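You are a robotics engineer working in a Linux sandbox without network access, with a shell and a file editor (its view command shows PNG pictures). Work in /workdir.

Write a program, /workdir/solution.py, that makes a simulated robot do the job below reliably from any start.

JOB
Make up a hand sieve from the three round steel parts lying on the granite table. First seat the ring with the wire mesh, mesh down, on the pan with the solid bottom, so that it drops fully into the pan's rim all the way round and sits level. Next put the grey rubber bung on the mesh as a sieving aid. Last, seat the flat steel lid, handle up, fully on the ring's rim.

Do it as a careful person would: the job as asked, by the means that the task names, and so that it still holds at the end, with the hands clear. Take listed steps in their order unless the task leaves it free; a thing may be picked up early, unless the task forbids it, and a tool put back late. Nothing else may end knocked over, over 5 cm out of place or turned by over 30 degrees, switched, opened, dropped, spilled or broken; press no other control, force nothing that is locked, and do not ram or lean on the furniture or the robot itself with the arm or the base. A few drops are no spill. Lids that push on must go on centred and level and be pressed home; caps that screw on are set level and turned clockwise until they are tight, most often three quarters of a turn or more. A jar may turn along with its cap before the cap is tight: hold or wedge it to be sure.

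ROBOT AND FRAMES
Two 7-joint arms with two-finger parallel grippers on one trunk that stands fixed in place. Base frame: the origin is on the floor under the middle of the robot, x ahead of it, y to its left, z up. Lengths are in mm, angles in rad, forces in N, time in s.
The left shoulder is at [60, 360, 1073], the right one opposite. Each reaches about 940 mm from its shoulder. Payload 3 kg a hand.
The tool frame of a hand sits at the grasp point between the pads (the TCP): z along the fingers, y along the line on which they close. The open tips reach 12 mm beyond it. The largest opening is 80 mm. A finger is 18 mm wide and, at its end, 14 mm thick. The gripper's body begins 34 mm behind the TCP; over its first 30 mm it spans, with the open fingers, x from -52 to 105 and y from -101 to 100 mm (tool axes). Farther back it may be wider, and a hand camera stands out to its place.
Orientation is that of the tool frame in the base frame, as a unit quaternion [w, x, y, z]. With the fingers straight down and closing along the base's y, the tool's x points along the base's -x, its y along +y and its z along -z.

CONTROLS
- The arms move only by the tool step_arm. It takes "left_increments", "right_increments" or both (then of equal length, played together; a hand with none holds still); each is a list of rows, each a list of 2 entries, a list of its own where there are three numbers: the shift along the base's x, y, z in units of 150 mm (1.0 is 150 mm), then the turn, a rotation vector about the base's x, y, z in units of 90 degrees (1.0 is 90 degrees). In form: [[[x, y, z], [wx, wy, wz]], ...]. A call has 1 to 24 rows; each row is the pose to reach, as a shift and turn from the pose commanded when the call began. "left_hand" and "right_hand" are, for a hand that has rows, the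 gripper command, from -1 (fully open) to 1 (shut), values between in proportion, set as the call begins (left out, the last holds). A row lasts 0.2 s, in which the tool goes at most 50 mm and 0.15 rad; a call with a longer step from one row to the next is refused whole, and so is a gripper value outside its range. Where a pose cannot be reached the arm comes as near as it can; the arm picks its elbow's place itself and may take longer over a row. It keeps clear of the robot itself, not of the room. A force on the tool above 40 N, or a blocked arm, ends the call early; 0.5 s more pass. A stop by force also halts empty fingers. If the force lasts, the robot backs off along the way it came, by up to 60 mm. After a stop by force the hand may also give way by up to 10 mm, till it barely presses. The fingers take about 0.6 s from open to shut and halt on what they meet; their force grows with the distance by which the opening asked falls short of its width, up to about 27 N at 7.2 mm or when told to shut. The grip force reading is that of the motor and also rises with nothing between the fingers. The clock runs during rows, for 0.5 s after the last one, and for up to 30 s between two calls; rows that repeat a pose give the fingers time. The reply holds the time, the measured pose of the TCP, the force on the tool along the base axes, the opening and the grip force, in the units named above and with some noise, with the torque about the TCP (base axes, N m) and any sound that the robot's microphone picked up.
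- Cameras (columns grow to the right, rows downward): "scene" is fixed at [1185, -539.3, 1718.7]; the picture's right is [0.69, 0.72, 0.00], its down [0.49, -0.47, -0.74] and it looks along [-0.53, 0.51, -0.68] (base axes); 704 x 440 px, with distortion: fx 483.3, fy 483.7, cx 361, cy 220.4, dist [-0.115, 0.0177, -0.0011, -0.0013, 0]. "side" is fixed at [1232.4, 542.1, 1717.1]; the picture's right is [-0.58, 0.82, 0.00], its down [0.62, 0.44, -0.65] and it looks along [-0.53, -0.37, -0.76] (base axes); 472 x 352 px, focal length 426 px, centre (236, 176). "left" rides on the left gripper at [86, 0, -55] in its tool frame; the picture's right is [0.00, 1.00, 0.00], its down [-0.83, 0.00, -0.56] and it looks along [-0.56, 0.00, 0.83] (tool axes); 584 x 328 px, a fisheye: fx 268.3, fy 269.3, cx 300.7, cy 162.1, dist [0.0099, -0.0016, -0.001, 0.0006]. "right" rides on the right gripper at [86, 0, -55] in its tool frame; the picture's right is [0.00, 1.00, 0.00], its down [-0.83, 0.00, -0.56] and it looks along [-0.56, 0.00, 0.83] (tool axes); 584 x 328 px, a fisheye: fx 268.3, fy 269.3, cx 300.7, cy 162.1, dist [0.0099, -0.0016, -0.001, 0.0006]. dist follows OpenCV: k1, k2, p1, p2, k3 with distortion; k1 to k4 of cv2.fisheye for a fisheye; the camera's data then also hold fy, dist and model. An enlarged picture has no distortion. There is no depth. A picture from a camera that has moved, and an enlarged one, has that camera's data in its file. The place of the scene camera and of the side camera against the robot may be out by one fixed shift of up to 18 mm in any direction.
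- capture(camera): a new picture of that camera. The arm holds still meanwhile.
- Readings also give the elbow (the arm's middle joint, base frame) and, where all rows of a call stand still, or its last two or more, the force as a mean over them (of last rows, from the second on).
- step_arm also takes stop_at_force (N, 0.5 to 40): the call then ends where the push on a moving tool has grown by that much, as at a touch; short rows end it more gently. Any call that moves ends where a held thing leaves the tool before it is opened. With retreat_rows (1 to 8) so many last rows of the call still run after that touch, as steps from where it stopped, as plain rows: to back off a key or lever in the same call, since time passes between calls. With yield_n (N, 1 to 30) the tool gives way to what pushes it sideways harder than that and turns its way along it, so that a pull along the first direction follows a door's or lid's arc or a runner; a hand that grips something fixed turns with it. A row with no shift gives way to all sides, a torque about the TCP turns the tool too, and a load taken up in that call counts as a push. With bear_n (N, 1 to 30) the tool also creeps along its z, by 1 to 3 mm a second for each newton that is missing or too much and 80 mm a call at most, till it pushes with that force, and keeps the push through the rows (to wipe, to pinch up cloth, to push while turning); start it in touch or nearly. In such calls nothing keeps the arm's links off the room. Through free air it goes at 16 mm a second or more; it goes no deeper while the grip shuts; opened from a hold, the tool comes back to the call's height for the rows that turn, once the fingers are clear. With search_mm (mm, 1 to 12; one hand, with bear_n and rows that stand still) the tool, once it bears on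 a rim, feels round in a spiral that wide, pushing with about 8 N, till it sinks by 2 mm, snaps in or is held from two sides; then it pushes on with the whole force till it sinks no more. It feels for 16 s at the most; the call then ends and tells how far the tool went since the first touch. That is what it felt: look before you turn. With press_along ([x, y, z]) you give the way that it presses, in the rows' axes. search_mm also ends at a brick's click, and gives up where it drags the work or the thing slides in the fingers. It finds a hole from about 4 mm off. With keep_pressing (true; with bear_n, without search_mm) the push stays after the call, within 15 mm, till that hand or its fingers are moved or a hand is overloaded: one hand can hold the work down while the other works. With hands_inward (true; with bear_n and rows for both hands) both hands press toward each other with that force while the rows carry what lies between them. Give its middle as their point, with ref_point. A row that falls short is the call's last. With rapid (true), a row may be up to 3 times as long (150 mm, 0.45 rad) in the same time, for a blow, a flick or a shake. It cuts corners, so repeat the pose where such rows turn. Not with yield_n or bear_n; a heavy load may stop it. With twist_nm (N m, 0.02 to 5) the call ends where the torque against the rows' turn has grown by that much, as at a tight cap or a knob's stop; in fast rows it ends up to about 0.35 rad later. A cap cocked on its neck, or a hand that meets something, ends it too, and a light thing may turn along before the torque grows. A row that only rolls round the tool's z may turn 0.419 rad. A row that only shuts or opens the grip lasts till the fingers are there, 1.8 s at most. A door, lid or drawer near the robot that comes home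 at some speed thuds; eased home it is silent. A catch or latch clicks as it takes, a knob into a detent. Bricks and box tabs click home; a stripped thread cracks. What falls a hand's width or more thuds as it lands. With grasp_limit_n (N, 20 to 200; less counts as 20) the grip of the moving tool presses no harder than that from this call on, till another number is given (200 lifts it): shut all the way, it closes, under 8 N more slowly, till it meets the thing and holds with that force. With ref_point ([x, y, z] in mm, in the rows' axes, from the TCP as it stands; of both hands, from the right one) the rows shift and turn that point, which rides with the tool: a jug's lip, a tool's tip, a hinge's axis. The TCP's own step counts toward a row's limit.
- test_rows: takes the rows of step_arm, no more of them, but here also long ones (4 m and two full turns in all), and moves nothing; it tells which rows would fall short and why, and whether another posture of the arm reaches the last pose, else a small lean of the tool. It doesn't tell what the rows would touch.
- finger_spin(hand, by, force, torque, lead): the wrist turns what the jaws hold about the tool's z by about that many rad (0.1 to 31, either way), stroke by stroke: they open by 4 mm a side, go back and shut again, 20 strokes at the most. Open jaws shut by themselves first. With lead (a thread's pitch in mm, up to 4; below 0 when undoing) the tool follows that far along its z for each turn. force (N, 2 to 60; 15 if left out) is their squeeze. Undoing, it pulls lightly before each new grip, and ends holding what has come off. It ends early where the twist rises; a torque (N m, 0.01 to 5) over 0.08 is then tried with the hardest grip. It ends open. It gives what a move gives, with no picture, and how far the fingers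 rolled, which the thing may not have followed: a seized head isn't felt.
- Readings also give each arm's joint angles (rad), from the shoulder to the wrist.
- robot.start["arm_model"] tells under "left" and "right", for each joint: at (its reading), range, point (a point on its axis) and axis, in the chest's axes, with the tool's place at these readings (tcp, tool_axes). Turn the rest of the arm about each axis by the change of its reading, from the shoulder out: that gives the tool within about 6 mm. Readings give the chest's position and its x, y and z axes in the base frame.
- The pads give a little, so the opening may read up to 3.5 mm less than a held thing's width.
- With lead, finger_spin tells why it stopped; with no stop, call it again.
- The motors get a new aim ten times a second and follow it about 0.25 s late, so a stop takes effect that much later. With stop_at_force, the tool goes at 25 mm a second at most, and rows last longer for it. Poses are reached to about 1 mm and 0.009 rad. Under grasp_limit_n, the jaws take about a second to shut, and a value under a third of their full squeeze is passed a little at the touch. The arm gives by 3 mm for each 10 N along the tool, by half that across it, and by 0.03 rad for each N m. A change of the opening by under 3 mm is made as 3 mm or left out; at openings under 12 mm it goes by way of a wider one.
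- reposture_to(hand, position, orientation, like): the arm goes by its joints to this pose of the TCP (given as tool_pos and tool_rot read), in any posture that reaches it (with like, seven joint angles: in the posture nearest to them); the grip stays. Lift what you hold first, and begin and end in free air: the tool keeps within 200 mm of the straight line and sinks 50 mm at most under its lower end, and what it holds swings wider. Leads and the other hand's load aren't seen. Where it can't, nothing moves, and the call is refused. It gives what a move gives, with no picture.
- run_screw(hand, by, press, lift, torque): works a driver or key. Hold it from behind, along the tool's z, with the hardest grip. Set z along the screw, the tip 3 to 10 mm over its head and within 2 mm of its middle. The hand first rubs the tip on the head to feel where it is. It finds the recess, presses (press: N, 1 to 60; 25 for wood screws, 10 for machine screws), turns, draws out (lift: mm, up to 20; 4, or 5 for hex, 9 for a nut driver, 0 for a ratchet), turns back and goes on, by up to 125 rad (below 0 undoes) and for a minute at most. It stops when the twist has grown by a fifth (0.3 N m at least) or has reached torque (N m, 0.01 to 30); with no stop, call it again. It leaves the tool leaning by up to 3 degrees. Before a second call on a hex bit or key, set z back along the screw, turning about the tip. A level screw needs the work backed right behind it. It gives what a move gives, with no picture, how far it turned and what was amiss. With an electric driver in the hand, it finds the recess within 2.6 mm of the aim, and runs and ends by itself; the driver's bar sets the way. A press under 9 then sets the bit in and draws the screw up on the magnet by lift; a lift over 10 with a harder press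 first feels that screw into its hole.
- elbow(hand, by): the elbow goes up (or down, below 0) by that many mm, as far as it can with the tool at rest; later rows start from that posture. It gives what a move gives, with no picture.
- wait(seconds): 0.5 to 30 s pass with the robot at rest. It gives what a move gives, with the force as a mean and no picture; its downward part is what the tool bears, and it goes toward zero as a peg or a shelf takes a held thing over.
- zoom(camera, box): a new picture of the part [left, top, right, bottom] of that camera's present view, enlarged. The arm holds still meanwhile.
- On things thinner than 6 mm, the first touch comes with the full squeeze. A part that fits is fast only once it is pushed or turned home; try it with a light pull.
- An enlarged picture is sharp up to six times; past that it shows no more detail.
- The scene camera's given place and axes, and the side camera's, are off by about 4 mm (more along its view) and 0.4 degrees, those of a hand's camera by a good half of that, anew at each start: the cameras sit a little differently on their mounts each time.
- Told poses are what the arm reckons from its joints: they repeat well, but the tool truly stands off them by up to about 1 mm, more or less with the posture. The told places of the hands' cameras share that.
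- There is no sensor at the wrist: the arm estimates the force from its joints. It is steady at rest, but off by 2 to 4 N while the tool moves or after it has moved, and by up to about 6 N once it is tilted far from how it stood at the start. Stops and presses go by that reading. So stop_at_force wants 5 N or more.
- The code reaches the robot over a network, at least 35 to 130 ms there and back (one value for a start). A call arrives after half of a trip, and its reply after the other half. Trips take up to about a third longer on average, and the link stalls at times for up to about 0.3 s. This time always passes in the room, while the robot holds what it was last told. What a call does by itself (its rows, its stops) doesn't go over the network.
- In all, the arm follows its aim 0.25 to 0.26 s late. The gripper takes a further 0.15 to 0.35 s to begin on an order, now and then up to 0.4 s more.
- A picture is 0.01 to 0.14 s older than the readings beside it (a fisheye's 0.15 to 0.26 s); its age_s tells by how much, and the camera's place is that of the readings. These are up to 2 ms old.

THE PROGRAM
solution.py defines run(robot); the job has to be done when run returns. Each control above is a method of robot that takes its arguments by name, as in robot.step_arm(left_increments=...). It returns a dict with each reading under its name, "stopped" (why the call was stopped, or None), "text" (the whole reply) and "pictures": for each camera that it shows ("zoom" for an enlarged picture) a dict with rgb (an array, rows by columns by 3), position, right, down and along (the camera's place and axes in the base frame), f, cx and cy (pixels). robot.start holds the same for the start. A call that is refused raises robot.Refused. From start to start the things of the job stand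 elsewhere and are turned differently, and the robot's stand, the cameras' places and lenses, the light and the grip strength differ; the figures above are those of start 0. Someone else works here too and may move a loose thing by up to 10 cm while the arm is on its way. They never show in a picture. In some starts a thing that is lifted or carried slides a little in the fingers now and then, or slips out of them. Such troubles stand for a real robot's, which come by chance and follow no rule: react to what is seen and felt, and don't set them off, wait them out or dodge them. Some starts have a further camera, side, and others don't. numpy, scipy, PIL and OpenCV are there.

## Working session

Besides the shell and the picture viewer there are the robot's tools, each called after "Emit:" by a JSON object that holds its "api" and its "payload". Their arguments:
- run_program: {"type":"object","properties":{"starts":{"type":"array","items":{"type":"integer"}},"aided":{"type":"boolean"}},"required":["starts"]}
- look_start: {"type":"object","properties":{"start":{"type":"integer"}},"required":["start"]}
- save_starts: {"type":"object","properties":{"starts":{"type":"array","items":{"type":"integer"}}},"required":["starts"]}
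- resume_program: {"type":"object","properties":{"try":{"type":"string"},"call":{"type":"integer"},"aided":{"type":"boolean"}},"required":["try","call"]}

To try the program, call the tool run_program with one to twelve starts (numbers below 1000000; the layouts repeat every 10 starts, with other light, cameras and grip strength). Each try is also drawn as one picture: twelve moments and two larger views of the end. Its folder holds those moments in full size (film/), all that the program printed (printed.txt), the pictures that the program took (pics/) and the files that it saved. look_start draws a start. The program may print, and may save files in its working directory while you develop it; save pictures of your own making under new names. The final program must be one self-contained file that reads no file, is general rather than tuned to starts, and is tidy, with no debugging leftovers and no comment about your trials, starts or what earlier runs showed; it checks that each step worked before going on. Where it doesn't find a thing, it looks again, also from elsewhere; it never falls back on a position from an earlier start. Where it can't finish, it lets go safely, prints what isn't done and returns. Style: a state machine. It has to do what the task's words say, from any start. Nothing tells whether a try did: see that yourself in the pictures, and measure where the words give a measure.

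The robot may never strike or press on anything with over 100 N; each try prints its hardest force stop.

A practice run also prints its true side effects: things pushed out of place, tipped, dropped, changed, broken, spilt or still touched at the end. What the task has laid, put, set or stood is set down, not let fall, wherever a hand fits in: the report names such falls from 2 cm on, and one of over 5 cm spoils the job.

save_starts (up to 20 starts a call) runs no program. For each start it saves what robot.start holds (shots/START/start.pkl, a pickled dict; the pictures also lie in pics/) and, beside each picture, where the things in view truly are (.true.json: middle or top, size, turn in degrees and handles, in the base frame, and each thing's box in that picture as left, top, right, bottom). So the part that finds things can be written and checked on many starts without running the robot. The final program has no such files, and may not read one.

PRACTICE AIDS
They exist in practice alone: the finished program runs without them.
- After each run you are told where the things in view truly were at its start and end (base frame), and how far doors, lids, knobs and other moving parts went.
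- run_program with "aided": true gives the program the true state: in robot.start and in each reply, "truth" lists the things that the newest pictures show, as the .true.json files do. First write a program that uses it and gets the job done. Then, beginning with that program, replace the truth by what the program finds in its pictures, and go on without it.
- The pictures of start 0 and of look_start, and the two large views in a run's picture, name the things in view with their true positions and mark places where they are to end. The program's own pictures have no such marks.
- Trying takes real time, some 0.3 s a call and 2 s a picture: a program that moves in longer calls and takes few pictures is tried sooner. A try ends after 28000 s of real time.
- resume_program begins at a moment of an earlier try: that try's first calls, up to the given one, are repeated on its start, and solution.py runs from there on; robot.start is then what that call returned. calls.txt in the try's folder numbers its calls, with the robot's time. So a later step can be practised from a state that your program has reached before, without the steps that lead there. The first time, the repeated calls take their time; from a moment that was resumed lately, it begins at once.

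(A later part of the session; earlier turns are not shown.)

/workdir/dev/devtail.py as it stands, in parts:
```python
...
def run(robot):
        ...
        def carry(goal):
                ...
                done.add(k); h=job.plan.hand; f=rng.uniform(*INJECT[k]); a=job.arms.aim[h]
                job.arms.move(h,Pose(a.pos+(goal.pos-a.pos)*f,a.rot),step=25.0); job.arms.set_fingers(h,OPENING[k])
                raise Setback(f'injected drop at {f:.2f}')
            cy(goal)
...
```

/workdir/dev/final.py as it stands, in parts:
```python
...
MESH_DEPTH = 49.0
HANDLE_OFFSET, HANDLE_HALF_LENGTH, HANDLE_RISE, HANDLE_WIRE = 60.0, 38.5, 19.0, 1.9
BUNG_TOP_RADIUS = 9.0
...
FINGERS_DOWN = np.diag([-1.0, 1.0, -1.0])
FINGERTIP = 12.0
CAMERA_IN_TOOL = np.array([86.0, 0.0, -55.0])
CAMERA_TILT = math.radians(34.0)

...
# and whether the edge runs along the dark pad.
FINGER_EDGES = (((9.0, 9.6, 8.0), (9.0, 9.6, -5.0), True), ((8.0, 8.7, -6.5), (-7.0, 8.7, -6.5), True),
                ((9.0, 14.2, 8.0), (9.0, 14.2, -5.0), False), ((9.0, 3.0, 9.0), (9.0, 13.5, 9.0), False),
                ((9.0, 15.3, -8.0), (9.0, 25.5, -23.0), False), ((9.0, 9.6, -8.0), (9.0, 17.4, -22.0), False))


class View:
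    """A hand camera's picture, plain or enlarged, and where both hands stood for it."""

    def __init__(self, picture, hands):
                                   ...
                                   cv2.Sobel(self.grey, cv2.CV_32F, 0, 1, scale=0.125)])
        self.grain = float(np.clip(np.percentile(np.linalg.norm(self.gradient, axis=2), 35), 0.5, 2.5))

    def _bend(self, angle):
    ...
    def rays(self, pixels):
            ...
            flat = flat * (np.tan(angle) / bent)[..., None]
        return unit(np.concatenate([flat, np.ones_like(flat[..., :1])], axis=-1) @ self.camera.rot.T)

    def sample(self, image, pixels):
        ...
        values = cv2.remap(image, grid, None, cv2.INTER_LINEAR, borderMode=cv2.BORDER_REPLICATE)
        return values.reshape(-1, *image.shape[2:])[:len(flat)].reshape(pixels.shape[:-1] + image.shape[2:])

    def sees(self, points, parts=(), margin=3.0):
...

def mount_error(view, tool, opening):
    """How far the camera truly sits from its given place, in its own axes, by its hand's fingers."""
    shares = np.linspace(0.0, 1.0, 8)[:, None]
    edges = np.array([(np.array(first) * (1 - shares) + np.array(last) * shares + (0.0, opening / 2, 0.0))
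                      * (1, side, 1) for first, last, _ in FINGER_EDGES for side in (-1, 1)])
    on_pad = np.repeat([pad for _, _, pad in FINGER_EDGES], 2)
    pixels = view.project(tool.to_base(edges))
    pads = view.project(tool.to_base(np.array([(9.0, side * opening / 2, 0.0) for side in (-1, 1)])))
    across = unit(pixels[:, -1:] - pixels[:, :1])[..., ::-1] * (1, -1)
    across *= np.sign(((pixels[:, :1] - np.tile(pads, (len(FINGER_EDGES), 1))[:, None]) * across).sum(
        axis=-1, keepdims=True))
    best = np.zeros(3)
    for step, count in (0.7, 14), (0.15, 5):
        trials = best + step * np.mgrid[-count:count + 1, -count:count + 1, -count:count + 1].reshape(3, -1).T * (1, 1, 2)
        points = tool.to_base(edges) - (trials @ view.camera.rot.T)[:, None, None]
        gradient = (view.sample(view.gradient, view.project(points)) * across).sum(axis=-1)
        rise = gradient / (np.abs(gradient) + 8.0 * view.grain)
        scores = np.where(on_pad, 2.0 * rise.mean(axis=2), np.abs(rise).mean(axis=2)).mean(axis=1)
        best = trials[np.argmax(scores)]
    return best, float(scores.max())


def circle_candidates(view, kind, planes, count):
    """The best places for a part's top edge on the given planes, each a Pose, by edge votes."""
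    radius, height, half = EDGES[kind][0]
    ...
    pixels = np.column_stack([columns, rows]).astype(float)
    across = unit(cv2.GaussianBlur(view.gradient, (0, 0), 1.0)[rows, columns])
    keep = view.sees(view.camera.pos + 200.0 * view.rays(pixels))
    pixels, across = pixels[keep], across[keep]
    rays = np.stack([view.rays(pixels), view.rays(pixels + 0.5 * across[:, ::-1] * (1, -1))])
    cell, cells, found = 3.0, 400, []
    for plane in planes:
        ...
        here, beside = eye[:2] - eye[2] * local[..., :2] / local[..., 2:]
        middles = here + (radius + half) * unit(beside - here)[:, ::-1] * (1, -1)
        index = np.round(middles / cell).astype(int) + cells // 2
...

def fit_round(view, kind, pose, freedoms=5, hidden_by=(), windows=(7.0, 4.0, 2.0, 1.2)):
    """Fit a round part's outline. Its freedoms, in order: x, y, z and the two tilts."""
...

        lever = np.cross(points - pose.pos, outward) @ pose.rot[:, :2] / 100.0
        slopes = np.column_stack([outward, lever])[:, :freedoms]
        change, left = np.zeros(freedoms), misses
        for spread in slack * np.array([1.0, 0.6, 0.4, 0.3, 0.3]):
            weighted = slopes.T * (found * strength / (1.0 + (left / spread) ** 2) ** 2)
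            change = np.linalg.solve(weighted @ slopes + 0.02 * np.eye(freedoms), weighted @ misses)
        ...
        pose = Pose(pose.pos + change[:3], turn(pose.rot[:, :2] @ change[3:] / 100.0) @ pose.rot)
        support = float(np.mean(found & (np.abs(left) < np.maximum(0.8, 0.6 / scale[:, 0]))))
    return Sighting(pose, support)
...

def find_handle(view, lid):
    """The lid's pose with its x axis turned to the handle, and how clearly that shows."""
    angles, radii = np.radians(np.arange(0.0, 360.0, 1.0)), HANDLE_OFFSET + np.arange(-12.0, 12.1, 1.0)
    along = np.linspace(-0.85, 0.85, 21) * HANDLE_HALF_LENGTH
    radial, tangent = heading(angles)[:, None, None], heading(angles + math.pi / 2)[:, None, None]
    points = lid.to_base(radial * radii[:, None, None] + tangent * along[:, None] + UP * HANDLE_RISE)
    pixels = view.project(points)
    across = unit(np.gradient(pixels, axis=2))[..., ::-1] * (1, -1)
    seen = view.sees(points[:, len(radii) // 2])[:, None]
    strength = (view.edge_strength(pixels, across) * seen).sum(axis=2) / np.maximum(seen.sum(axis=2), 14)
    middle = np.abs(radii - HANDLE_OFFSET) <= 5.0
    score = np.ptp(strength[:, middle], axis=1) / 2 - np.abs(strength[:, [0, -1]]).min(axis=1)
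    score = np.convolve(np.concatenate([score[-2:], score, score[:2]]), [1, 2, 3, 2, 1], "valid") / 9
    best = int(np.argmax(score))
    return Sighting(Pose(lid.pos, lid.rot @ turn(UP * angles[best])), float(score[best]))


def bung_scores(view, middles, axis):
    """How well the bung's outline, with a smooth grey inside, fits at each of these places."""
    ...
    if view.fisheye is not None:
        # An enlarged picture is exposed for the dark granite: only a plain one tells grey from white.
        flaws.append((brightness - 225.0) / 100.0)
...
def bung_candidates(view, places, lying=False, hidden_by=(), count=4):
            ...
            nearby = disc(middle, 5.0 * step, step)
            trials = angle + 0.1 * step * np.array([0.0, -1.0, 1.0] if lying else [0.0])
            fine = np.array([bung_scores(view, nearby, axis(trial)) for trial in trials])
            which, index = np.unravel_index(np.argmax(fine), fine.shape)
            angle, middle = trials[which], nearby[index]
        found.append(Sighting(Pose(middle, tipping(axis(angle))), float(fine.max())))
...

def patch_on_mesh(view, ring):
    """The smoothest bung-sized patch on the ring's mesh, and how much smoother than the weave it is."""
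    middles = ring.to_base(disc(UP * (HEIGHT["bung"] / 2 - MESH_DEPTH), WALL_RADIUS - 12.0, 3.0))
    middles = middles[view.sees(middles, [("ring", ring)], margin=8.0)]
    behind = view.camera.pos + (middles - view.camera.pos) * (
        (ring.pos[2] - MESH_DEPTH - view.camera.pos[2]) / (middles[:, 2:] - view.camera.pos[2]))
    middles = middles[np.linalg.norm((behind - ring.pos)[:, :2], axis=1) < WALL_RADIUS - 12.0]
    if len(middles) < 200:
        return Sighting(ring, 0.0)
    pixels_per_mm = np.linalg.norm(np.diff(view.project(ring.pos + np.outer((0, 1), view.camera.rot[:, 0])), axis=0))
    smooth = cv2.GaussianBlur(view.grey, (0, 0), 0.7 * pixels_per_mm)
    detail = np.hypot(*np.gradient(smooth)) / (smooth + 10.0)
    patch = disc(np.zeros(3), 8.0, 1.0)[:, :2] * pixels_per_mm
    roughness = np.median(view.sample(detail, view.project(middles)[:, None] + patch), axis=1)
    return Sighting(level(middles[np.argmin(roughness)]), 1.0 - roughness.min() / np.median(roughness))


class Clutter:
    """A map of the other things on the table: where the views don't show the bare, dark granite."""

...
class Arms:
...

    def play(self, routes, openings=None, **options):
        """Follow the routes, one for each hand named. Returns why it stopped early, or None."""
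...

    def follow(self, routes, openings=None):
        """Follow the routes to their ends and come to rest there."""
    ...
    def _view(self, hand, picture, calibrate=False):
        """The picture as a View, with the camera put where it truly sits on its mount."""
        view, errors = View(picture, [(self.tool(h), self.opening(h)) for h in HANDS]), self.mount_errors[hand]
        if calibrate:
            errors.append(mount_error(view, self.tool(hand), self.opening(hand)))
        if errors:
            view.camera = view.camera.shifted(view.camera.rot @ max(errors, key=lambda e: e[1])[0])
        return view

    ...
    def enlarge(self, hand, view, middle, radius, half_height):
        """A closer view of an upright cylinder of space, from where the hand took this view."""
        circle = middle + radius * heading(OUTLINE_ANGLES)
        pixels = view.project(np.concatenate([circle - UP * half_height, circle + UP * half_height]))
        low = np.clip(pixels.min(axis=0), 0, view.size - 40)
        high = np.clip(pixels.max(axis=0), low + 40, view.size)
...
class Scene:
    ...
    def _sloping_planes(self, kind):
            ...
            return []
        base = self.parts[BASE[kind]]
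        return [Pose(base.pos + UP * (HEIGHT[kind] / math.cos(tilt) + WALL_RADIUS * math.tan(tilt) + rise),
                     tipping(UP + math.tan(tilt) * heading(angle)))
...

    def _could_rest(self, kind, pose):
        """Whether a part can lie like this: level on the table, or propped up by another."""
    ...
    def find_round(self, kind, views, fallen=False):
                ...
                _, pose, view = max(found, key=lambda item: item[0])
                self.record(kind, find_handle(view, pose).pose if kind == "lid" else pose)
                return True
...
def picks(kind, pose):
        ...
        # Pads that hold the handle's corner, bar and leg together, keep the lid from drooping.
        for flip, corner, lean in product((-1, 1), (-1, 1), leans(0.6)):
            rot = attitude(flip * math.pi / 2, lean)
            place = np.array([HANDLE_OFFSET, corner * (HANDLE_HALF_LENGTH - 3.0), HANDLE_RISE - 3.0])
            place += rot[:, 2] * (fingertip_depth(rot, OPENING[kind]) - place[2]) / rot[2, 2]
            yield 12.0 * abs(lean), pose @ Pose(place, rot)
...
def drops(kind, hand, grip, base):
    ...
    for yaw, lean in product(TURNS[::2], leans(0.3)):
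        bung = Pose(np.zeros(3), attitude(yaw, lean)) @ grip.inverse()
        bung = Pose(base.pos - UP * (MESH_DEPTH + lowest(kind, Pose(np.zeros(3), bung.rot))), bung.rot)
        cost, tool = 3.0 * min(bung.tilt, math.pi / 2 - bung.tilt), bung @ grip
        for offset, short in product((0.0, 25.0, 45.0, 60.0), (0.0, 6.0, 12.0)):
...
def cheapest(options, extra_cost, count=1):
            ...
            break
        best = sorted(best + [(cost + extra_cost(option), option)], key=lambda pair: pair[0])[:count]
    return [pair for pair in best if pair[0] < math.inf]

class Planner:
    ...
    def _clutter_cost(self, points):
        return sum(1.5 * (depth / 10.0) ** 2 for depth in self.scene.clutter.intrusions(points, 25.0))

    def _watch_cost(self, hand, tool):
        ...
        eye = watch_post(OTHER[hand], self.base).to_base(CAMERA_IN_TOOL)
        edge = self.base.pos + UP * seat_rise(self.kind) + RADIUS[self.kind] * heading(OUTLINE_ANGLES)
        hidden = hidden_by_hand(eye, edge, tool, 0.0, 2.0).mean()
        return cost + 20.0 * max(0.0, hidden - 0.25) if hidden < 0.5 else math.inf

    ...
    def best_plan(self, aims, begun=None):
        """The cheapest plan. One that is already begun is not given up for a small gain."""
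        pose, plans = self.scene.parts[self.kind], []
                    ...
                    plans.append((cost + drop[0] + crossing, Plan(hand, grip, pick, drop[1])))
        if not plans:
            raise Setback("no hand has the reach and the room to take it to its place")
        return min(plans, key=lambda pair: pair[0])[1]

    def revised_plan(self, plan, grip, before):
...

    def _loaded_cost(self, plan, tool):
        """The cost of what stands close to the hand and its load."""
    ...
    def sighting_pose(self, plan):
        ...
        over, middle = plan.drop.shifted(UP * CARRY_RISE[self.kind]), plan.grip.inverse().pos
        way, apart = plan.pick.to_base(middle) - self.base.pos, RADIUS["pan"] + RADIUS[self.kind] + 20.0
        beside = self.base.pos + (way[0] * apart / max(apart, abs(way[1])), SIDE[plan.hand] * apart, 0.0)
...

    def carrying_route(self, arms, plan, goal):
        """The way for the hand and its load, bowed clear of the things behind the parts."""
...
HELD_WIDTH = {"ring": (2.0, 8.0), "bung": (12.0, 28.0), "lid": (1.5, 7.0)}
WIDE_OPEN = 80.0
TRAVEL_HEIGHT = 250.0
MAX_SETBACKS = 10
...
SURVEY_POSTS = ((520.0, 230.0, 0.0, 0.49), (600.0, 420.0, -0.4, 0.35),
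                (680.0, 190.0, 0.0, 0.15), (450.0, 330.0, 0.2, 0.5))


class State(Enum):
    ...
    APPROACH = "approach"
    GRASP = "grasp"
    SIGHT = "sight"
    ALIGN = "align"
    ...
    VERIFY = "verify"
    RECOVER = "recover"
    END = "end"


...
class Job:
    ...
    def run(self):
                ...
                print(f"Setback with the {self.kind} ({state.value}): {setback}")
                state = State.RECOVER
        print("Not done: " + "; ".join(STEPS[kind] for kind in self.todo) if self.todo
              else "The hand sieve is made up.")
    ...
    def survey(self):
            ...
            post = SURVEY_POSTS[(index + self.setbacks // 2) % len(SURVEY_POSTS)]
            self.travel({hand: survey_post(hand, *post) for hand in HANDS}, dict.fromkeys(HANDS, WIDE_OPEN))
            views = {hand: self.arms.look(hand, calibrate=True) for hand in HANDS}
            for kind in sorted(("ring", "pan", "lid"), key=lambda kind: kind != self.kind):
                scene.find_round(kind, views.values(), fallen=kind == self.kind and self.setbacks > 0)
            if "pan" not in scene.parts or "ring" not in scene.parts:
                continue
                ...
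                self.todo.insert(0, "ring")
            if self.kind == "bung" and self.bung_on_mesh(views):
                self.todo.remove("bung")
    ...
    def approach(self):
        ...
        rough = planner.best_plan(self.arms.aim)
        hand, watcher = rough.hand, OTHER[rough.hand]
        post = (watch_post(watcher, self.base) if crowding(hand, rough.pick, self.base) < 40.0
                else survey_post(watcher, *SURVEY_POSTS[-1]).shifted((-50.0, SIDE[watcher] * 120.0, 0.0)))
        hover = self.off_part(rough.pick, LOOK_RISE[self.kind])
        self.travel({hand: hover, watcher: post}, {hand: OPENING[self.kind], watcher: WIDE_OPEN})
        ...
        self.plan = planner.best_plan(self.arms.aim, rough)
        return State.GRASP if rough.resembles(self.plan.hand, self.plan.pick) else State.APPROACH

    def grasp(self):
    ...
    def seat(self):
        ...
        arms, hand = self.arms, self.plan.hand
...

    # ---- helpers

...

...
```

```bash
cd /workdir/dev; python3 - <<'E'
from ed import Ed
with Ed('vision') as e:
    e.between("FINGER_EDGES = (","\n\nclass View",'''FINGER_EDGES = (((9.0, 9.6, 8.0), (9.0, 9.6, -5.0), True),
                ((8.0, 8.7, -6.5), (-7.0, 8.7, -6.5), True),
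                ((9.0, 14.2, 8.0), (9.0, 14.2, -5.0), False),
                ((9.0, 3.0, 9.0), (9.0, 13.5, 9.0), False),
                ((9.0, 15.3, -8.0), (9.0, 25.5, -23.0), False),
                ((9.0, 9.6, -8.0), (9.0, 17.4, -22.0), False))
''')
    e.rep("""        self.grain = float(np.clip(np.percentile(np.linalg.norm(self.gradient, axis=2), 35), 0.5, 2.5))
""","""        steepness = np.linalg.norm(self.gradient, axis=2)
        self.grain = float(np.clip(np.percentile(steepness, 35), 0.5, 2.5))
""")
    e.rep("""        return unit(np.concatenate([flat, np.ones_like(flat[..., :1])], axis=-1) @ self.camera.rot.T)
""","""        local = np.concatenate([flat, np.ones_like(flat[..., :1])], axis=-1)
        return unit(local @ self.camera.rot.T)
""")
    e.rep("""        return values.reshape(-1, *image.shape[2:])[:len(flat)].reshape(pixels.shape[:-1] + image.shape[2:])
""","""        channels = image.shape[2:]
        return values.reshape(-1, *channels)[:len(flat)].reshape(pixels.shape[:-1] + channels)
""")
    e.between("def mount_error","def circle_candidates",'''def mount_error(view, tool, opening):
    """How far a camera truly sits from its given place, in its own axes, and how clearly its
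    hand's fingers show that."""
    sides = np.tile([-1.0, 1.0], len(FINGER_EDGES))
    edges = np.repeat([np.linspace(first, last, 8) for first, last, _ in FINGER_EDGES], 2, axis=0)
    edges[..., 1] = (edges[..., 1] + opening / 2) * sides[:, None]
    edges, on_pad = tool.to_base(edges), np.repeat([pad for _, _, pad in FINGER_EDGES], 2)
    pads = tool.to_base(np.array([[(9.0, side * opening / 2, 0.0)] for side in sides]))
    pixels = view.project(edges)
    across = normal(pixels[:, -1:] - pixels[:, :1])
    across *= np.sign(((pixels[:, :1] - view.project(pads)) * across).sum(axis=-1, keepdims=True))
    best = np.zeros(3)
    for step, count in (0.7, 14), (0.15, 5):
        ticks = slice(-count, count + 1)
        shifts = best + step * np.mgrid[ticks, ticks, ticks].reshape(3, -1).T * (1, 1, 2)
        points = edges - (shifts @ view.camera.rot.T)[:, None, None]
        gradient = (view.sample(view.gradient, view.project(points)) * across).sum(axis=-1)
        rise = gradient / (np.abs(gradient) + 8.0 * view.grain)
        scores = np.where(on_pad, 2.0 * rise.mean(axis=2), np.abs(rise).mean(axis=2)).mean(axis=1)
        best = shifts[np.argmax(scores)]
    return best, float(scores.max())


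''')
    e.rep("""    across = unit(cv2.GaussianBlur(view.gradient, (0, 0), 1.0)[rows, columns])
    keep = view.sees(view.camera.pos + 200.0 * view.rays(pixels))
    pixels, across = pixels[keep], across[keep]
    rays = np.stack([view.rays(pixels), view.rays(pixels + 0.5 * across[:, ::-1] * (1, -1))])
""","""    along = normal(cv2.GaussianBlur(view.gradient, (0, 0), 1.0)[rows, columns])
    keep = view.sees(view.camera.pos + 200.0 * view.rays(pixels))
    rays = view.rays(np.stack([pixels, pixels + 0.5 * along])[:, keep])
""")
    e.rep("unit(beside - here)[:, ::-1] * (1, -1)","normal(beside - here)")
    e.between("def fit_round","        lever = np.cross",'''def edge_misses(view, kind, edge, window):
    """Search across each point of an outline for the edge.

    Returns how far outward it lies, how clear it is, the window searched, and the pixels per mm.
    """
    points, tangents, outward, half = edge
    pixels = view.project(points)
    across = normal(view.project(points + tangents) - pixels)
    scale = ((view.project(points + outward) - pixels) * across).sum(axis=1, keepdims=True)
    across, scale = across * np.sign(scale), np.abs(scale)
    window = max(window, 1.2 / float(np.median(scale)))
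    offsets = np.linspace(-window, window, 41)

    def response(shift):
        places = pixels[:, None] + ((offsets + shift[:, None]) * scale)[..., None] * across[:, None]
        return view.edge_strength(places, across[:, None])

    # A bead is a bright line; the lid is a bright face, though at times on a brighter ground.
    outer = response(half)
    other = 0.6 * outer if kind == "lid" else 0.7 * response(-half)
    match = np.maximum(-outer, 0.0) + np.maximum(other, 0.0)
    best = np.argmax(match * (1.0 - 0.25 * (offsets / window) ** 2), axis=1)
    strength = match[np.arange(len(best)), best]
    peak = np.maximum(match - 0.8 * strength[:, None], 0.0)
    peak *= np.abs(offsets - offsets[best, None]) <= np.maximum(0.8, 1.2 / scale)
    misses = (peak @ offsets) / np.maximum(peak.sum(axis=1), 1e-6)
    found = (strength > 0.3) & (best > 0) & (best < len(offsets) - 1)
    return misses, strength * found, window, scale[:, 0]


def fit_round(view, kind, pose, freedoms=5, hidden_by=(), windows=(7.0, 4.0, 2.0, 1.2)):
    """Fit a round part's outline. Its freedoms, in order: x, y, z and the two tilts."""
    support = 0.0
    for window in windows:
        edge = outline(view, kind, pose)
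        seen = view.sees(edge[0], hidden_by, margin=2.0)
        if seen.sum() < 10 + 9 * freedoms:
            return Sighting(pose, 0.0)
        points, _, outward, _ = edge = [values[seen] for values in edge]
        misses, strength, searched, scale = edge_misses(view, kind, edge, window)
''')
    e.rep("for spread in slack * np.array","for spread in searched * np.array")
    e.rep("(found * strength / (1.0","(strength / (1.0")
    e.rep("np.mean(found & (np.abs(left) < np.maximum(0.8, 0.6 / scale[:, 0])))","np.mean((strength > 0) & (np.abs(left) < np.maximum(0.8, 0.6 / scale)))")
    e.between("def find_handle","def bung_scores",'''def find_handle(view, lid):
    """The lid's pose with its x axis turned to the handle."""
    angles, radii = np.radians(np.arange(360.0)), HANDLE_OFFSET + np.arange(-12.0, 13.0)
    along = np.linspace(-0.85, 0.85, 21) * HANDLE_HALF_LENGTH
    radial, tangent = heading(angles)[:, None, None], heading(angles + math.pi / 2)[:, None, None]
    bars = lid.to_base(radial * radii[:, None, None] + tangent * along[:, None] + UP * HANDLE_RISE)
    pixels, seen = view.project(bars), view.sees(bars[:, len(radii) // 2])[:, None]
    strength = view.edge_strength(pixels, normal(np.gradient(pixels, axis=2)))
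    strength = (strength * seen).sum(axis=2) / np.maximum(seen.sum(axis=2), 14)
    middle = np.abs(radii - HANDLE_OFFSET) <= 5.0
    score = np.ptp(strength[:, middle], axis=1) / 2 - np.abs(strength[:, [0, -1]]).min(axis=1)
    score = np.convolve(np.pad(score, 2, mode="wrap"), [1, 2, 3, 2, 1], "valid")
    return Pose(lid.pos, lid.rot @ turn(UP * angles[np.argmax(score)]))


''')
    e.rep("# An enlarged picture is exposed for the dark granite: only a plain one tells grey from white.","# Only a plain picture tells grey from white: an enlarged one is exposed for the granite.")
    e.between("def patch_on_mesh","class Clutter",'''def patch_on_mesh(view, ring):
    """The smoothest bung-sized patch on the ring's mesh, and how much smoother it is than that."""
    eye, mesh_z, free = view.camera.pos, ring.pos[2] - MESH_DEPTH, WALL_RADIUS - 12.0
    middles = ring.to_base(disc(UP * (HEIGHT["bung"] / 2 - MESH_DEPTH), free, 3.0))
    middles = middles[view.sees(middles, [("ring", ring)], margin=8.0)]
    behind = eye + (middles - eye) * (mesh_z - eye[2]) / (middles[:, 2:] - eye[2])
    middles = middles[np.linalg.norm((behind - ring.pos)[:, :2], axis=1) < free]
    if len(middles) < 200:
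        return Sighting(ring, 0.0)
    scale = np.linalg.norm(view.project(ring.pos + view.camera.rot[:, 0]) - view.project(ring.pos))
    smooth = cv2.GaussianBlur(view.grey, (0, 0), 0.7 * scale)
    detail = np.hypot(*np.gradient(smooth)) / (smooth + 10.0)
    patch = disc(np.zeros(3), 8.0, 1.0)[:, :2] * scale
    roughness = np.median(view.sample(detail, view.project(middles)[:, None] + patch), axis=1)
    best = np.argmin(roughness)
    return Sighting(level(middles[best]), 1.0 - roughness[best] / np.median(roughness))


''')
    e.rep("trials = angle + 0.1","angles_near = angle + 0.1")
    e.rep("axis(trial)) for trial in trials])","axis(near)) for near in angles_near])")
    e.rep("angle, middle = trials[which], nearby[index]","angle, middle = angles_near[which], nearby[index]")
with Ed('motion') as e:
    e.between("    def play(self","    def follow(self",'''    def _rows(self, hand, poses):
        aim = self.aim[hand]
        return [[((pose.pos - aim.pos) / 150.0).tolist(),
                 (turn_vector(pose.rot @ aim.rot.T) / (math.pi / 2)).tolist()] for pose in poses]

    def play(self, routes, openings=None, **options):
        """Follow the routes, one for each hand named. Returns why it stopped early, or None."""
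        count = max(len(route) for route in routes.values())
        routes = {hand: route + route[-1:] * (count - len(route)) for hand, route in routes.items()}
        for first in range(0, count, self.ROWS_PER_CALL):
            pieces = {hand: route[first:][:self.ROWS_PER_CALL] for hand, route in routes.items()}
            for hand, poses in pieces.items():
                options[hand + "_increments"] = self._rows(hand, poses)
                if openings and hand in openings:
                    options[hand + "_hand"] = 1.0 - 2.0 * openings[hand] / WIDE_OPEN
            self.reading = self._call("step_arm", **options)
            stopped = self.reading["stopped"]
            for hand, poses in pieces.items():
                aim, tool = poses[-1], self.tool(hand)
                missed = np.linalg.norm(tool.pos - aim.pos) > 8.0 or angle_between(tool, aim) > 0.06
                self.aim[hand] = tool if self.reading["stopped"] or missed else aim
                if missed and not stopped:
                    stopped = f"the {hand} arm fell short of its goal"
            if stopped:
                return stopped
        return None

''')
    e.rep("""        view, errors = View(picture, [(self.tool(h), self.opening(h)) for h in HANDS]), self.mount_errors[hand]
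""","""        view = View(picture, [(self.tool(each), self.opening(each)) for each in HANDS])
        errors = self.mount_errors[hand]
""")
    e.rep("""            view.camera = view.camera.shifted(view.camera.rot @ max(errors, key=lambda e: e[1])[0])
""","""            shift, _ = max(errors, key=lambda error: error[1])
            view.camera = view.camera.shifted(view.camera.rot @ shift)
""")
    e.rep("""        circle = middle + radius * heading(OUTLINE_ANGLES)
        pixels = view.project(np.concatenate([circle - UP * half_height, circle + UP * half_height]))
""","""        circle, rise = middle + radius * heading(OUTLINE_ANGLES), UP * half_height
        pixels = view.project(np.concatenate([circle - rise, circle + rise]))
""")
with Ed('head') as e:
    e.rep("FINGERTIP = 12.0\n","FINGERTIP = 12.0\nWIDE_OPEN = 80.0\n")
    e.rep("HANDLE_OFFSET, HANDLE_HALF_LENGTH, HANDLE_RISE, HANDLE_WIRE = 60.0, 38.5, 19.0, 1.9","HANDLE_OFFSET, HANDLE_HALF_LENGTH, HANDLE_RISE = 60.0, 38.5, 19.0")
with Ed('scene') as e:
    e.between("        base = self.parts[BASE[kind]]\n","    def _could_rest",'''        base, planes = self.parts[BASE[kind]], []
        for tilt, angle, slack in product((0.12, 0.3, 0.48, 0.66), TURNS[::2], (-15.0, 5.0)):
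            rise = HEIGHT[kind] / math.cos(tilt) + WALL_RADIUS * math.tan(tilt) + slack
            planes.append(Pose(base.pos + UP * rise, tipping(UP + math.tan(tilt) * heading(angle))))
        return planes

''')
    e.rep("find_handle(view, pose).pose","find_handle(view, pose)")
with Ed('plan') as e:
    e.rep("""        for flip, corner, lean in product((-1, 1), (-1, 1), leans(0.6)):
            rot = attitude(flip * math.pi / 2, lean)
            place = np.array([HANDLE_OFFSET, corner * (HANDLE_HALF_LENGTH - 3.0), HANDLE_RISE - 3.0])
""","""        corner = np.array([HANDLE_OFFSET, HANDLE_HALF_LENGTH - 3.0, HANDLE_RISE - 3.0])
        for flip, end, lean in product((-1, 1), (-1, 1), leans(0.6)):
            rot, place = attitude(flip * math.pi / 2, lean), corner * (1, end, 1)
""")
    e.rep("""        bung = Pose(np.zeros(3), attitude(yaw, lean)) @ grip.inverse()
        bung = Pose(base.pos - UP * (MESH_DEPTH + lowest(kind, Pose(np.zeros(3), bung.rot))), bung.rot)
""","""        bung = Pose(base.pos, attitude(yaw, lean) @ grip.rot.T)
        bung = bung.shifted(UP * (base.pos[2] - MESH_DEPTH - lowest(kind, bung)))
""")
    e.rep("""        best = sorted(best + [(cost + extra_cost(option), option)], key=lambda pair: pair[0])[:count]
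""","""        best.append((cost + extra_cost(option), option))
        best = sorted(best, key=lambda pair: pair[0])[:count]
""")
    e.rep("""        return sum(1.5 * (depth / 10.0) ** 2 for depth in self.scene.clutter.intrusions(points, 25.0))
""","""        depths = self.scene.clutter.intrusions(points, 25.0)
        return sum(1.5 * (depth / 10.0) ** 2 for depth in depths)
""")
    e.rep("""        edge = self.base.pos + UP * seat_rise(self.kind) + RADIUS[self.kind] * heading(OUTLINE_ANGLES)
        hidden = hidden_by_hand(eye, edge, tool, 0.0, 2.0).mean()
""","""        edge = UP * seat_rise(self.kind) + RADIUS[self.kind] * heading(OUTLINE_ANGLES)
        hidden = hidden_by_hand(eye, self.base.pos + edge, tool, 0.0, 2.0).mean()
""")
    e.between("        way, apart = plan.pick","    def carrying_route",'''        apart = RADIUS["pan"] + RADIUS[self.kind] + 20.0
        x, y, _ = plan.pick.to_base(middle) - self.base.pos
        beside = self.base.pos + apart * np.array([x / max(apart, abs(y)), SIDE[plan.hand], 0.0])
        tool = over.shifted((beside - over.to_base(middle)) * (1, 1, 0))
        poses = {back: tool.shifted((-back, 0.0, 0.0)) for back in RETREATS}
        return poses[min(poses, key=lambda back: back / 60.0 + self._load_cost(plan, poses[back]))]

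''')
    e.s=e.s.replace("_loaded_cost","_load_cost")
with Ed('job') as e:
    e.rep("WIDE_OPEN = 80.0\n","")
    e.rep('''    RECOVER = "recover"
''','''    RECOVER = "recover"
    GIVE_UP = "give_up"
''')
    e.rep('''                state = State.RECOVER
''','''                state = State.END if state is State.GIVE_UP else State.RECOVER
''')
    e.rep("""            self.travel({hand: survey_post(hand, *post) for hand in HANDS}, dict.fromkeys(HANDS, WIDE_OPEN))
""","""            self.travel({hand: survey_post(hand, *post) for hand in HANDS},
                        dict.fromkeys(HANDS, WIDE_OPEN))
""")
    e.rep("""                scene.find_round(kind, views.values(), fallen=kind == self.kind and self.setbacks > 0)
""","""                fallen = kind == self.kind and self.setbacks > 0
                scene.find_round(kind, views.values(), fallen)
""")
    e.rep("""                else survey_post(watcher, *SURVEY_POSTS[-1]).shifted((-50.0, SIDE[watcher] * 120.0, 0.0)))
""","""                else survey_post(watcher, *WAITING_POST))
""")
    e.rep("""(450.0, 330.0, 0.2, 0.5))
""","""(450.0, 330.0, 0.2, 0.5))
WAITING_POST = (400.0, 450.0, 0.2, 0.5)
""")
    e.rep('"""Lower the part until it bears. If it then rides on the rim, lift it off for another go."""','"""Lower the part until it bears. If it then rides on the rim, lift it off again."""')
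    e.rep('"""Set down what is still held, get the hands clear, and start over unless it is hopeless."""','"""Set down what is still held, let go of it, and start over unless it is hopeless."""')
    e.between("        if self.setbacks < MAX_SETBACKS","    # ---- helpers",'''        return State.SURVEY if self.setbacks < MAX_SETBACKS else State.GIVE_UP

    def give_up(self):
        """Take the empty hands away from the table."""
        self.travel({hand: survey_post(hand, *WAITING_POST) for hand in HANDS})
        return State.END

''')
    e.rep("""        close, nearby = self.arms.enlarge(hand, view, place, 50.0, 20.0), scene.bung_places(place, 16.0, 1.0)
""","""        close = self.arms.enlarge(hand, view, place, 50.0, 20.0)
        nearby = scene.bung_places(place, 16.0, 1.0)
""")
    e.rep("""            patch = patch_on_mesh(self.arms.enlarge(hand, view, ring.pos - UP * 25.0, RADIUS["ring"], 25.0), ring)
""","""            close = self.arms.enlarge(hand, view, ring.pos - UP * 25.0, RADIUS["ring"], 25.0)
            patch = patch_on_mesh(close, ring)
""")
    e.between("    def holds(self)","    def check_hold",'''    def holds_firmly(self):
        """A ring that has slid down to its bead, which is thicker than its wall, is not held so."""
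        opening, (narrowest, widest) = self.arms.opening(self.plan.hand), HELD_WIDTH[self.kind]
        slid = self.kind == "ring" and opening > self.grip_width + 1.2
        return narrowest <= opening <= widest and not slid

''')
    e.rep('''"""The part's pose as seen from the watch post. Also keeps track of the base, or loses it."""''','''"""The part's pose as seen from the watch post. Also follows the base, or loses it."""''')
    e.between("        if self.holds_firmly() and arms","    def let_go",'''        if self.holds_firmly() and arms.aim[hand].pos[2] > pick.pos[2] + 5.0:
            height = max(self.plan.drop.pos[2], pick.pos[2]) + CARRY_RISE[self.kind]
            self.carry(pick.at_height(height))

    def set_down(self):
        """Lower whatever is still between the fingers until it bears."""
        arms, hand = self.arms, self.plan.hand
        if arms.opening(hand) > 1.0:
            arms.feel(hand, arms.aim[hand].at_height(self.plan.pick.pos[2] - 5.0), 4.0, 7.0)

''')
with Ed('devtail') as e:
    e.rep("job.arms.set_fingers(h,OPENING[k])\n","job.arms.set_fingers(h,OPENING[k]); job.arms.set_fingers(h,0.0) if k!='ring' else setattr(job,'load',None)\n")
E
cp final.py /tmp/old_final.py; sh build.sh dev; awk 'length>100{print NR": "$0}' final.py
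cat > t17.py <<'E'
# old against new vision on the same pictures
from bset import *
O={}; exec(open('/tmp/old_final.py').read(),O)
for r in ('21s30','21s35','21s38'):
    M=load(r)
    for i in (0,1):
        v=mview(M[i]); h=HANDS.index(M[i]['cam'])
        a,b=mount_error(v,*v.hands[h]),O['mount_error'](v,*v.hands[h]); print('mount',np.abs(a[0]-b[0]).max(),abs(a[1]-b[1])<1e-6,end=' ')
        for k in ('ring','pan','lid'):
            pl=[level([700,0,870+HEIGHT[k]])]
            a,b=circle_candidates(v,k,pl,3),O['circle_candidates'](v,k,pl,3)
            f,g=fit_round(v,k,a[0]),O['fit_round'](v,k,a[0])
            print(k,max(np.abs(x.pos-y.pos).max() for x,y in zip(a,b)),round(np.abs(f.pose.pos-g.pose.pos).max(),4),f.support-g.support,end=' ')
        print(np.abs(find_handle(v,f.pose).rot-O['find_handle'](v,f.pose).pose.rot).max())
    for m in M:
        if 'bung_on_mesh' in m['stack']:
            v=mview(m); ring=truepose(m['truth'],'ring'); print('patch',patch_on_mesh(v,ring).support,O['patch_on_mesh'](v,ring).support)
g=Pose(np.array([1.,2,8]),attitude(.3,.45,.15)); b=level([700,0,982.])
print(max(np.abs(x[1].pos-y[1].pos).max()+abs(x[0]-y[0]) for x,y in zip(drops('bung','right',g,b),O['drops']('bung','right',O['Pose'](g.pos,g.rot),b))))
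print(max(np.abs(x[1].pos-y[1].pos).max() for x,y in zip(picks('lid',b),O['picks']('lid',b))))
sc=Scene(); sc.heights=[870.]; sc.stacked=True
for xy in ((777,91),(695,-45),(664,86)):
  for a in range(0,360,45):
    sc.parts={'pan':level([*xy,930.]),'ring':level([*xy,982.]),'lid':level([*xy,986.],math.radians(a)),'bung':level([*xy,946.])}
    try: p=Planner(sc,'lid',[]).best_plan({h:survey_post(h,*SURVEY_POSTS[0]) for h in HANDS}); print(p.hand[0],end='')
    except Setback: print('X',end='')
  print()
E
python3 t17.py
```

```text
1584 lines
mount 0.0 True ring 0.0 0.0 0.0 pan 0.0 0.0 0.0 lid 0.0 0.0 0.0 0.0
mount 0.0 True ring 0.0 0.0 0.0 pan 0.0 0.0 0.0 lid 0.0 0.0 0.0 0.0
patch 0.32762128 0.32762128
patch 0.24582338 0.24582338
patch 0.7827811 0.7827811
mount 0.0 True ring 0.0 0.0 0.0 pan 0.0 0.0 0.0 lid 0.0 0.0 0.0 0.0
mount 0.0 True ring 0.0 0.0 0.0 pan 0.0 0.0 0.0 lid 0.0 0.0 0.0 0.0
patch 0.8687215 0.8687215
mount 0.0 True ring 0.0 0.0 0.0 pan 0.0 0.0 0.0 lid 0.0 0.0 0.0 0.0
mount 0.0 True ring 0.0 0.0 0.0 pan 0.0 0.0 0.0 lid 0.0 0.0 0.0 0.0
patch 0.8224852 0.8224852
0.0
0.0
XXXXXXXX
XXXXXXXX
XXXXXXXX
```

```bash
cd /workdir/dev; python3 - <<'E'
from ed import Ed
with Ed('plan') as e:
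    e.rep("""        for room, wanted in rooms:
            cost += 6.0 * max(0.0, 1.0 - room / wanted) ** 2 if room > 0.25 * wanted else math.inf
        return cost
""","""        if min(room for room, _ in rooms) < 2.0:
            return math.inf
        return cost + sum(6.0 * max(0.0, 1.0 - room / wanted) ** 2 + 10.0 * (room < wanted / 4)
                          for room, wanted in rooms)
""")
E
sh build.sh dev; python3 t17.py | tail -3; (python3 mc.py lid 20 > /tmp/mcl.txt 2>&1 &); python3 mc.py bung 20; cat /tmp/mcl.txt
```

```text
1585 lines
Xllllllr
rllllrrr
llllrrrr
0 [ 673. -115.] [777.  91.]
1 [ 784. -171.] [754.  18.] near0:-9(827,-111) near0:1(811,-107)
2 [ 701. -255.] [693.   8.]
3 [ 720. -173.] [767.  52.]
4 [ 633. -217.] [695. -45.]
5 [ 726. -114.] [664.  86.] near0:-9(777,-55) near0:-15(774,-31) near0:-30(774,-41) near0:2(700,-51)
6 [ 847. -120.] [758.  41.] near0:-13(920,-182) near0:-4(842,-69) X(868,-45) X(890,-44) near0:-11(913,-176) X(893,-66)
7 [649. -66.] [720.  70.]
8 [ 694. -165.] [720.  20.]
9 [ 730. -292.] [743.  -9.]
3 of 200 time 0.5656181573867798 1.0980489253997803
0 [ 728. -375.] [777.  91.]
1 [ 770. -320.] [754.  18.]
2 [ 715. -404.] [693.   8.]
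3 [ 722. -416.] [767.  52.] X(807,-436)
4 [ 720. -370.] [695. -45.] X(715,-301)
5 [ 647. -343.] [664.  86.]
6 [ 739. -317.] [758.  41.]
7 [ 694. -255.] [720.  70.] X(710,-177) X(658,-176)
8 [ 720. -320.] [720.  20.] X(711,-222)
9 [ 724. -442.] [743.  -9.]
5 of 200 time 0.14410483837127686 0.3144512176513672
```

```bash
cd /workdir/dev; python3 - <<'E'
from ed import Ed
with Ed('plan') as e:
    e.rep('''"""The cheapest plan. One that is already begun is not given up for a small gain."""''','''"""The cheapest plan, or None. One that is begun is not given up for a small gain."""''')
    e.rep('''        if not plans:
            raise Setback("no hand has the reach and the room to take it to its place")
        return min(plans, key=lambda pair: pair[0])[1]
''','''        return min(plans, key=lambda pair: pair[0])[1] if plans else None

    def best_drag(self, aims):
        """How to draw the lid well beside its base: (hand, tool pose on its face, shift), or None."""
        lid, options = self.scene.parts["lid"], []
        x, y, _ = lid.pos - self.base.pos
        shift = np.array([min(0.0, -20.0 - x), math.copysign(max(0.0, 340.0 - abs(y)), y), 0.0])
        for hand, yaw in product(HANDS, TURNS):
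            tool = Pose(lid.pos + UP * FINGERTIP, attitude(yaw))
            options.append((self._arm_cost(hand, tool, 30.0, aims[hand])
                            + self._arm_cost(hand, tool.shifted(shift), 30.0, tool), (hand, tool)))
        best = cheapest(options, lambda option: self._room_cost(option[1], ["lid"], []))
        return (*best[0][1], shift) if best and np.linalg.norm(shift) > 10.0 else None
''')
with Ed('job') as e:
    e.rep('''    GRASP = "grasp"
''','''    DRAG = "drag"
    GRASP = "grasp"
''')
    e.rep('''        hand, watcher = rough.hand, OTHER[rough.hand]
''','''        if rough is None:
            return State.DRAG
        hand, watcher = rough.hand, OTHER[rough.hand]
''')
    e.rep('''        return State.GRASP if rough.resembles(self.plan.hand, self.plan.pick) else State.APPROACH
''','''        settled = self.plan and rough.resembles(self.plan.hand, self.plan.pick)
        return State.GRASP if settled else State.APPROACH

    def drag(self):
        """Press the shut fingers on a lid that cannot be taken where it lies, and draw it clear."""
        arms, planner = self.arms, Planner(self.scene, self.kind, [])
        if self.kind != "lid" or not (drag := planner.best_drag(arms.aim)):
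            raise Setback("no hand has the reach and the room to take it to its place")
        hand, press, shift = drag
        goals = {hand: press.shifted(UP * 40.0), OTHER[hand]: survey_post(OTHER[hand], *WAITING_POST)}
        self.travel(goals, {hand: 0.0})
        touched = arms.feel(hand, press.shifted(-UP * 8.0), 2.0, 6.0)
        if touched and arms.aim[hand].pos[2] < press.pos[2] + 15.0:
            pressed = arms.aim[hand].shifted(-UP * 3.5)
            arms.move(hand, pressed, pressed.shifted(shift), step=10.0)
        del self.scene.parts["lid"]
        return State.SURVEY
''')
with Ed('devtail') as e:
    e.rep("    try: job.run()\n","""    if INJECT.get('drag'):
        ap=job.approach; did=[]
        def approach():
            if job.kind=='lid' and 'lid' in job.scene.parts and not did and job.setbacks>=('lid' in INJECT): did.append(1); return State.DRAG
            return ap()
        job.approach=approach
    try: job.run()
""")
E
sh build.sh dev; awk 'length>100{print NR": "$0}' final.py; sed -i 's/^INJECT={}/INJECT={"drag":1,"lid":(0.0,0.35)}/' ../solution.py
```

```text
1620 lines
1053:         """How to draw the lid well beside its base: (hand, tool pose on its face, shift), or None."""
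1222:         goals = {hand: press.shifted(UP * 40.0), OTHER[hand]: survey_post(OTHER[hand], *WAITING_POST)}
```

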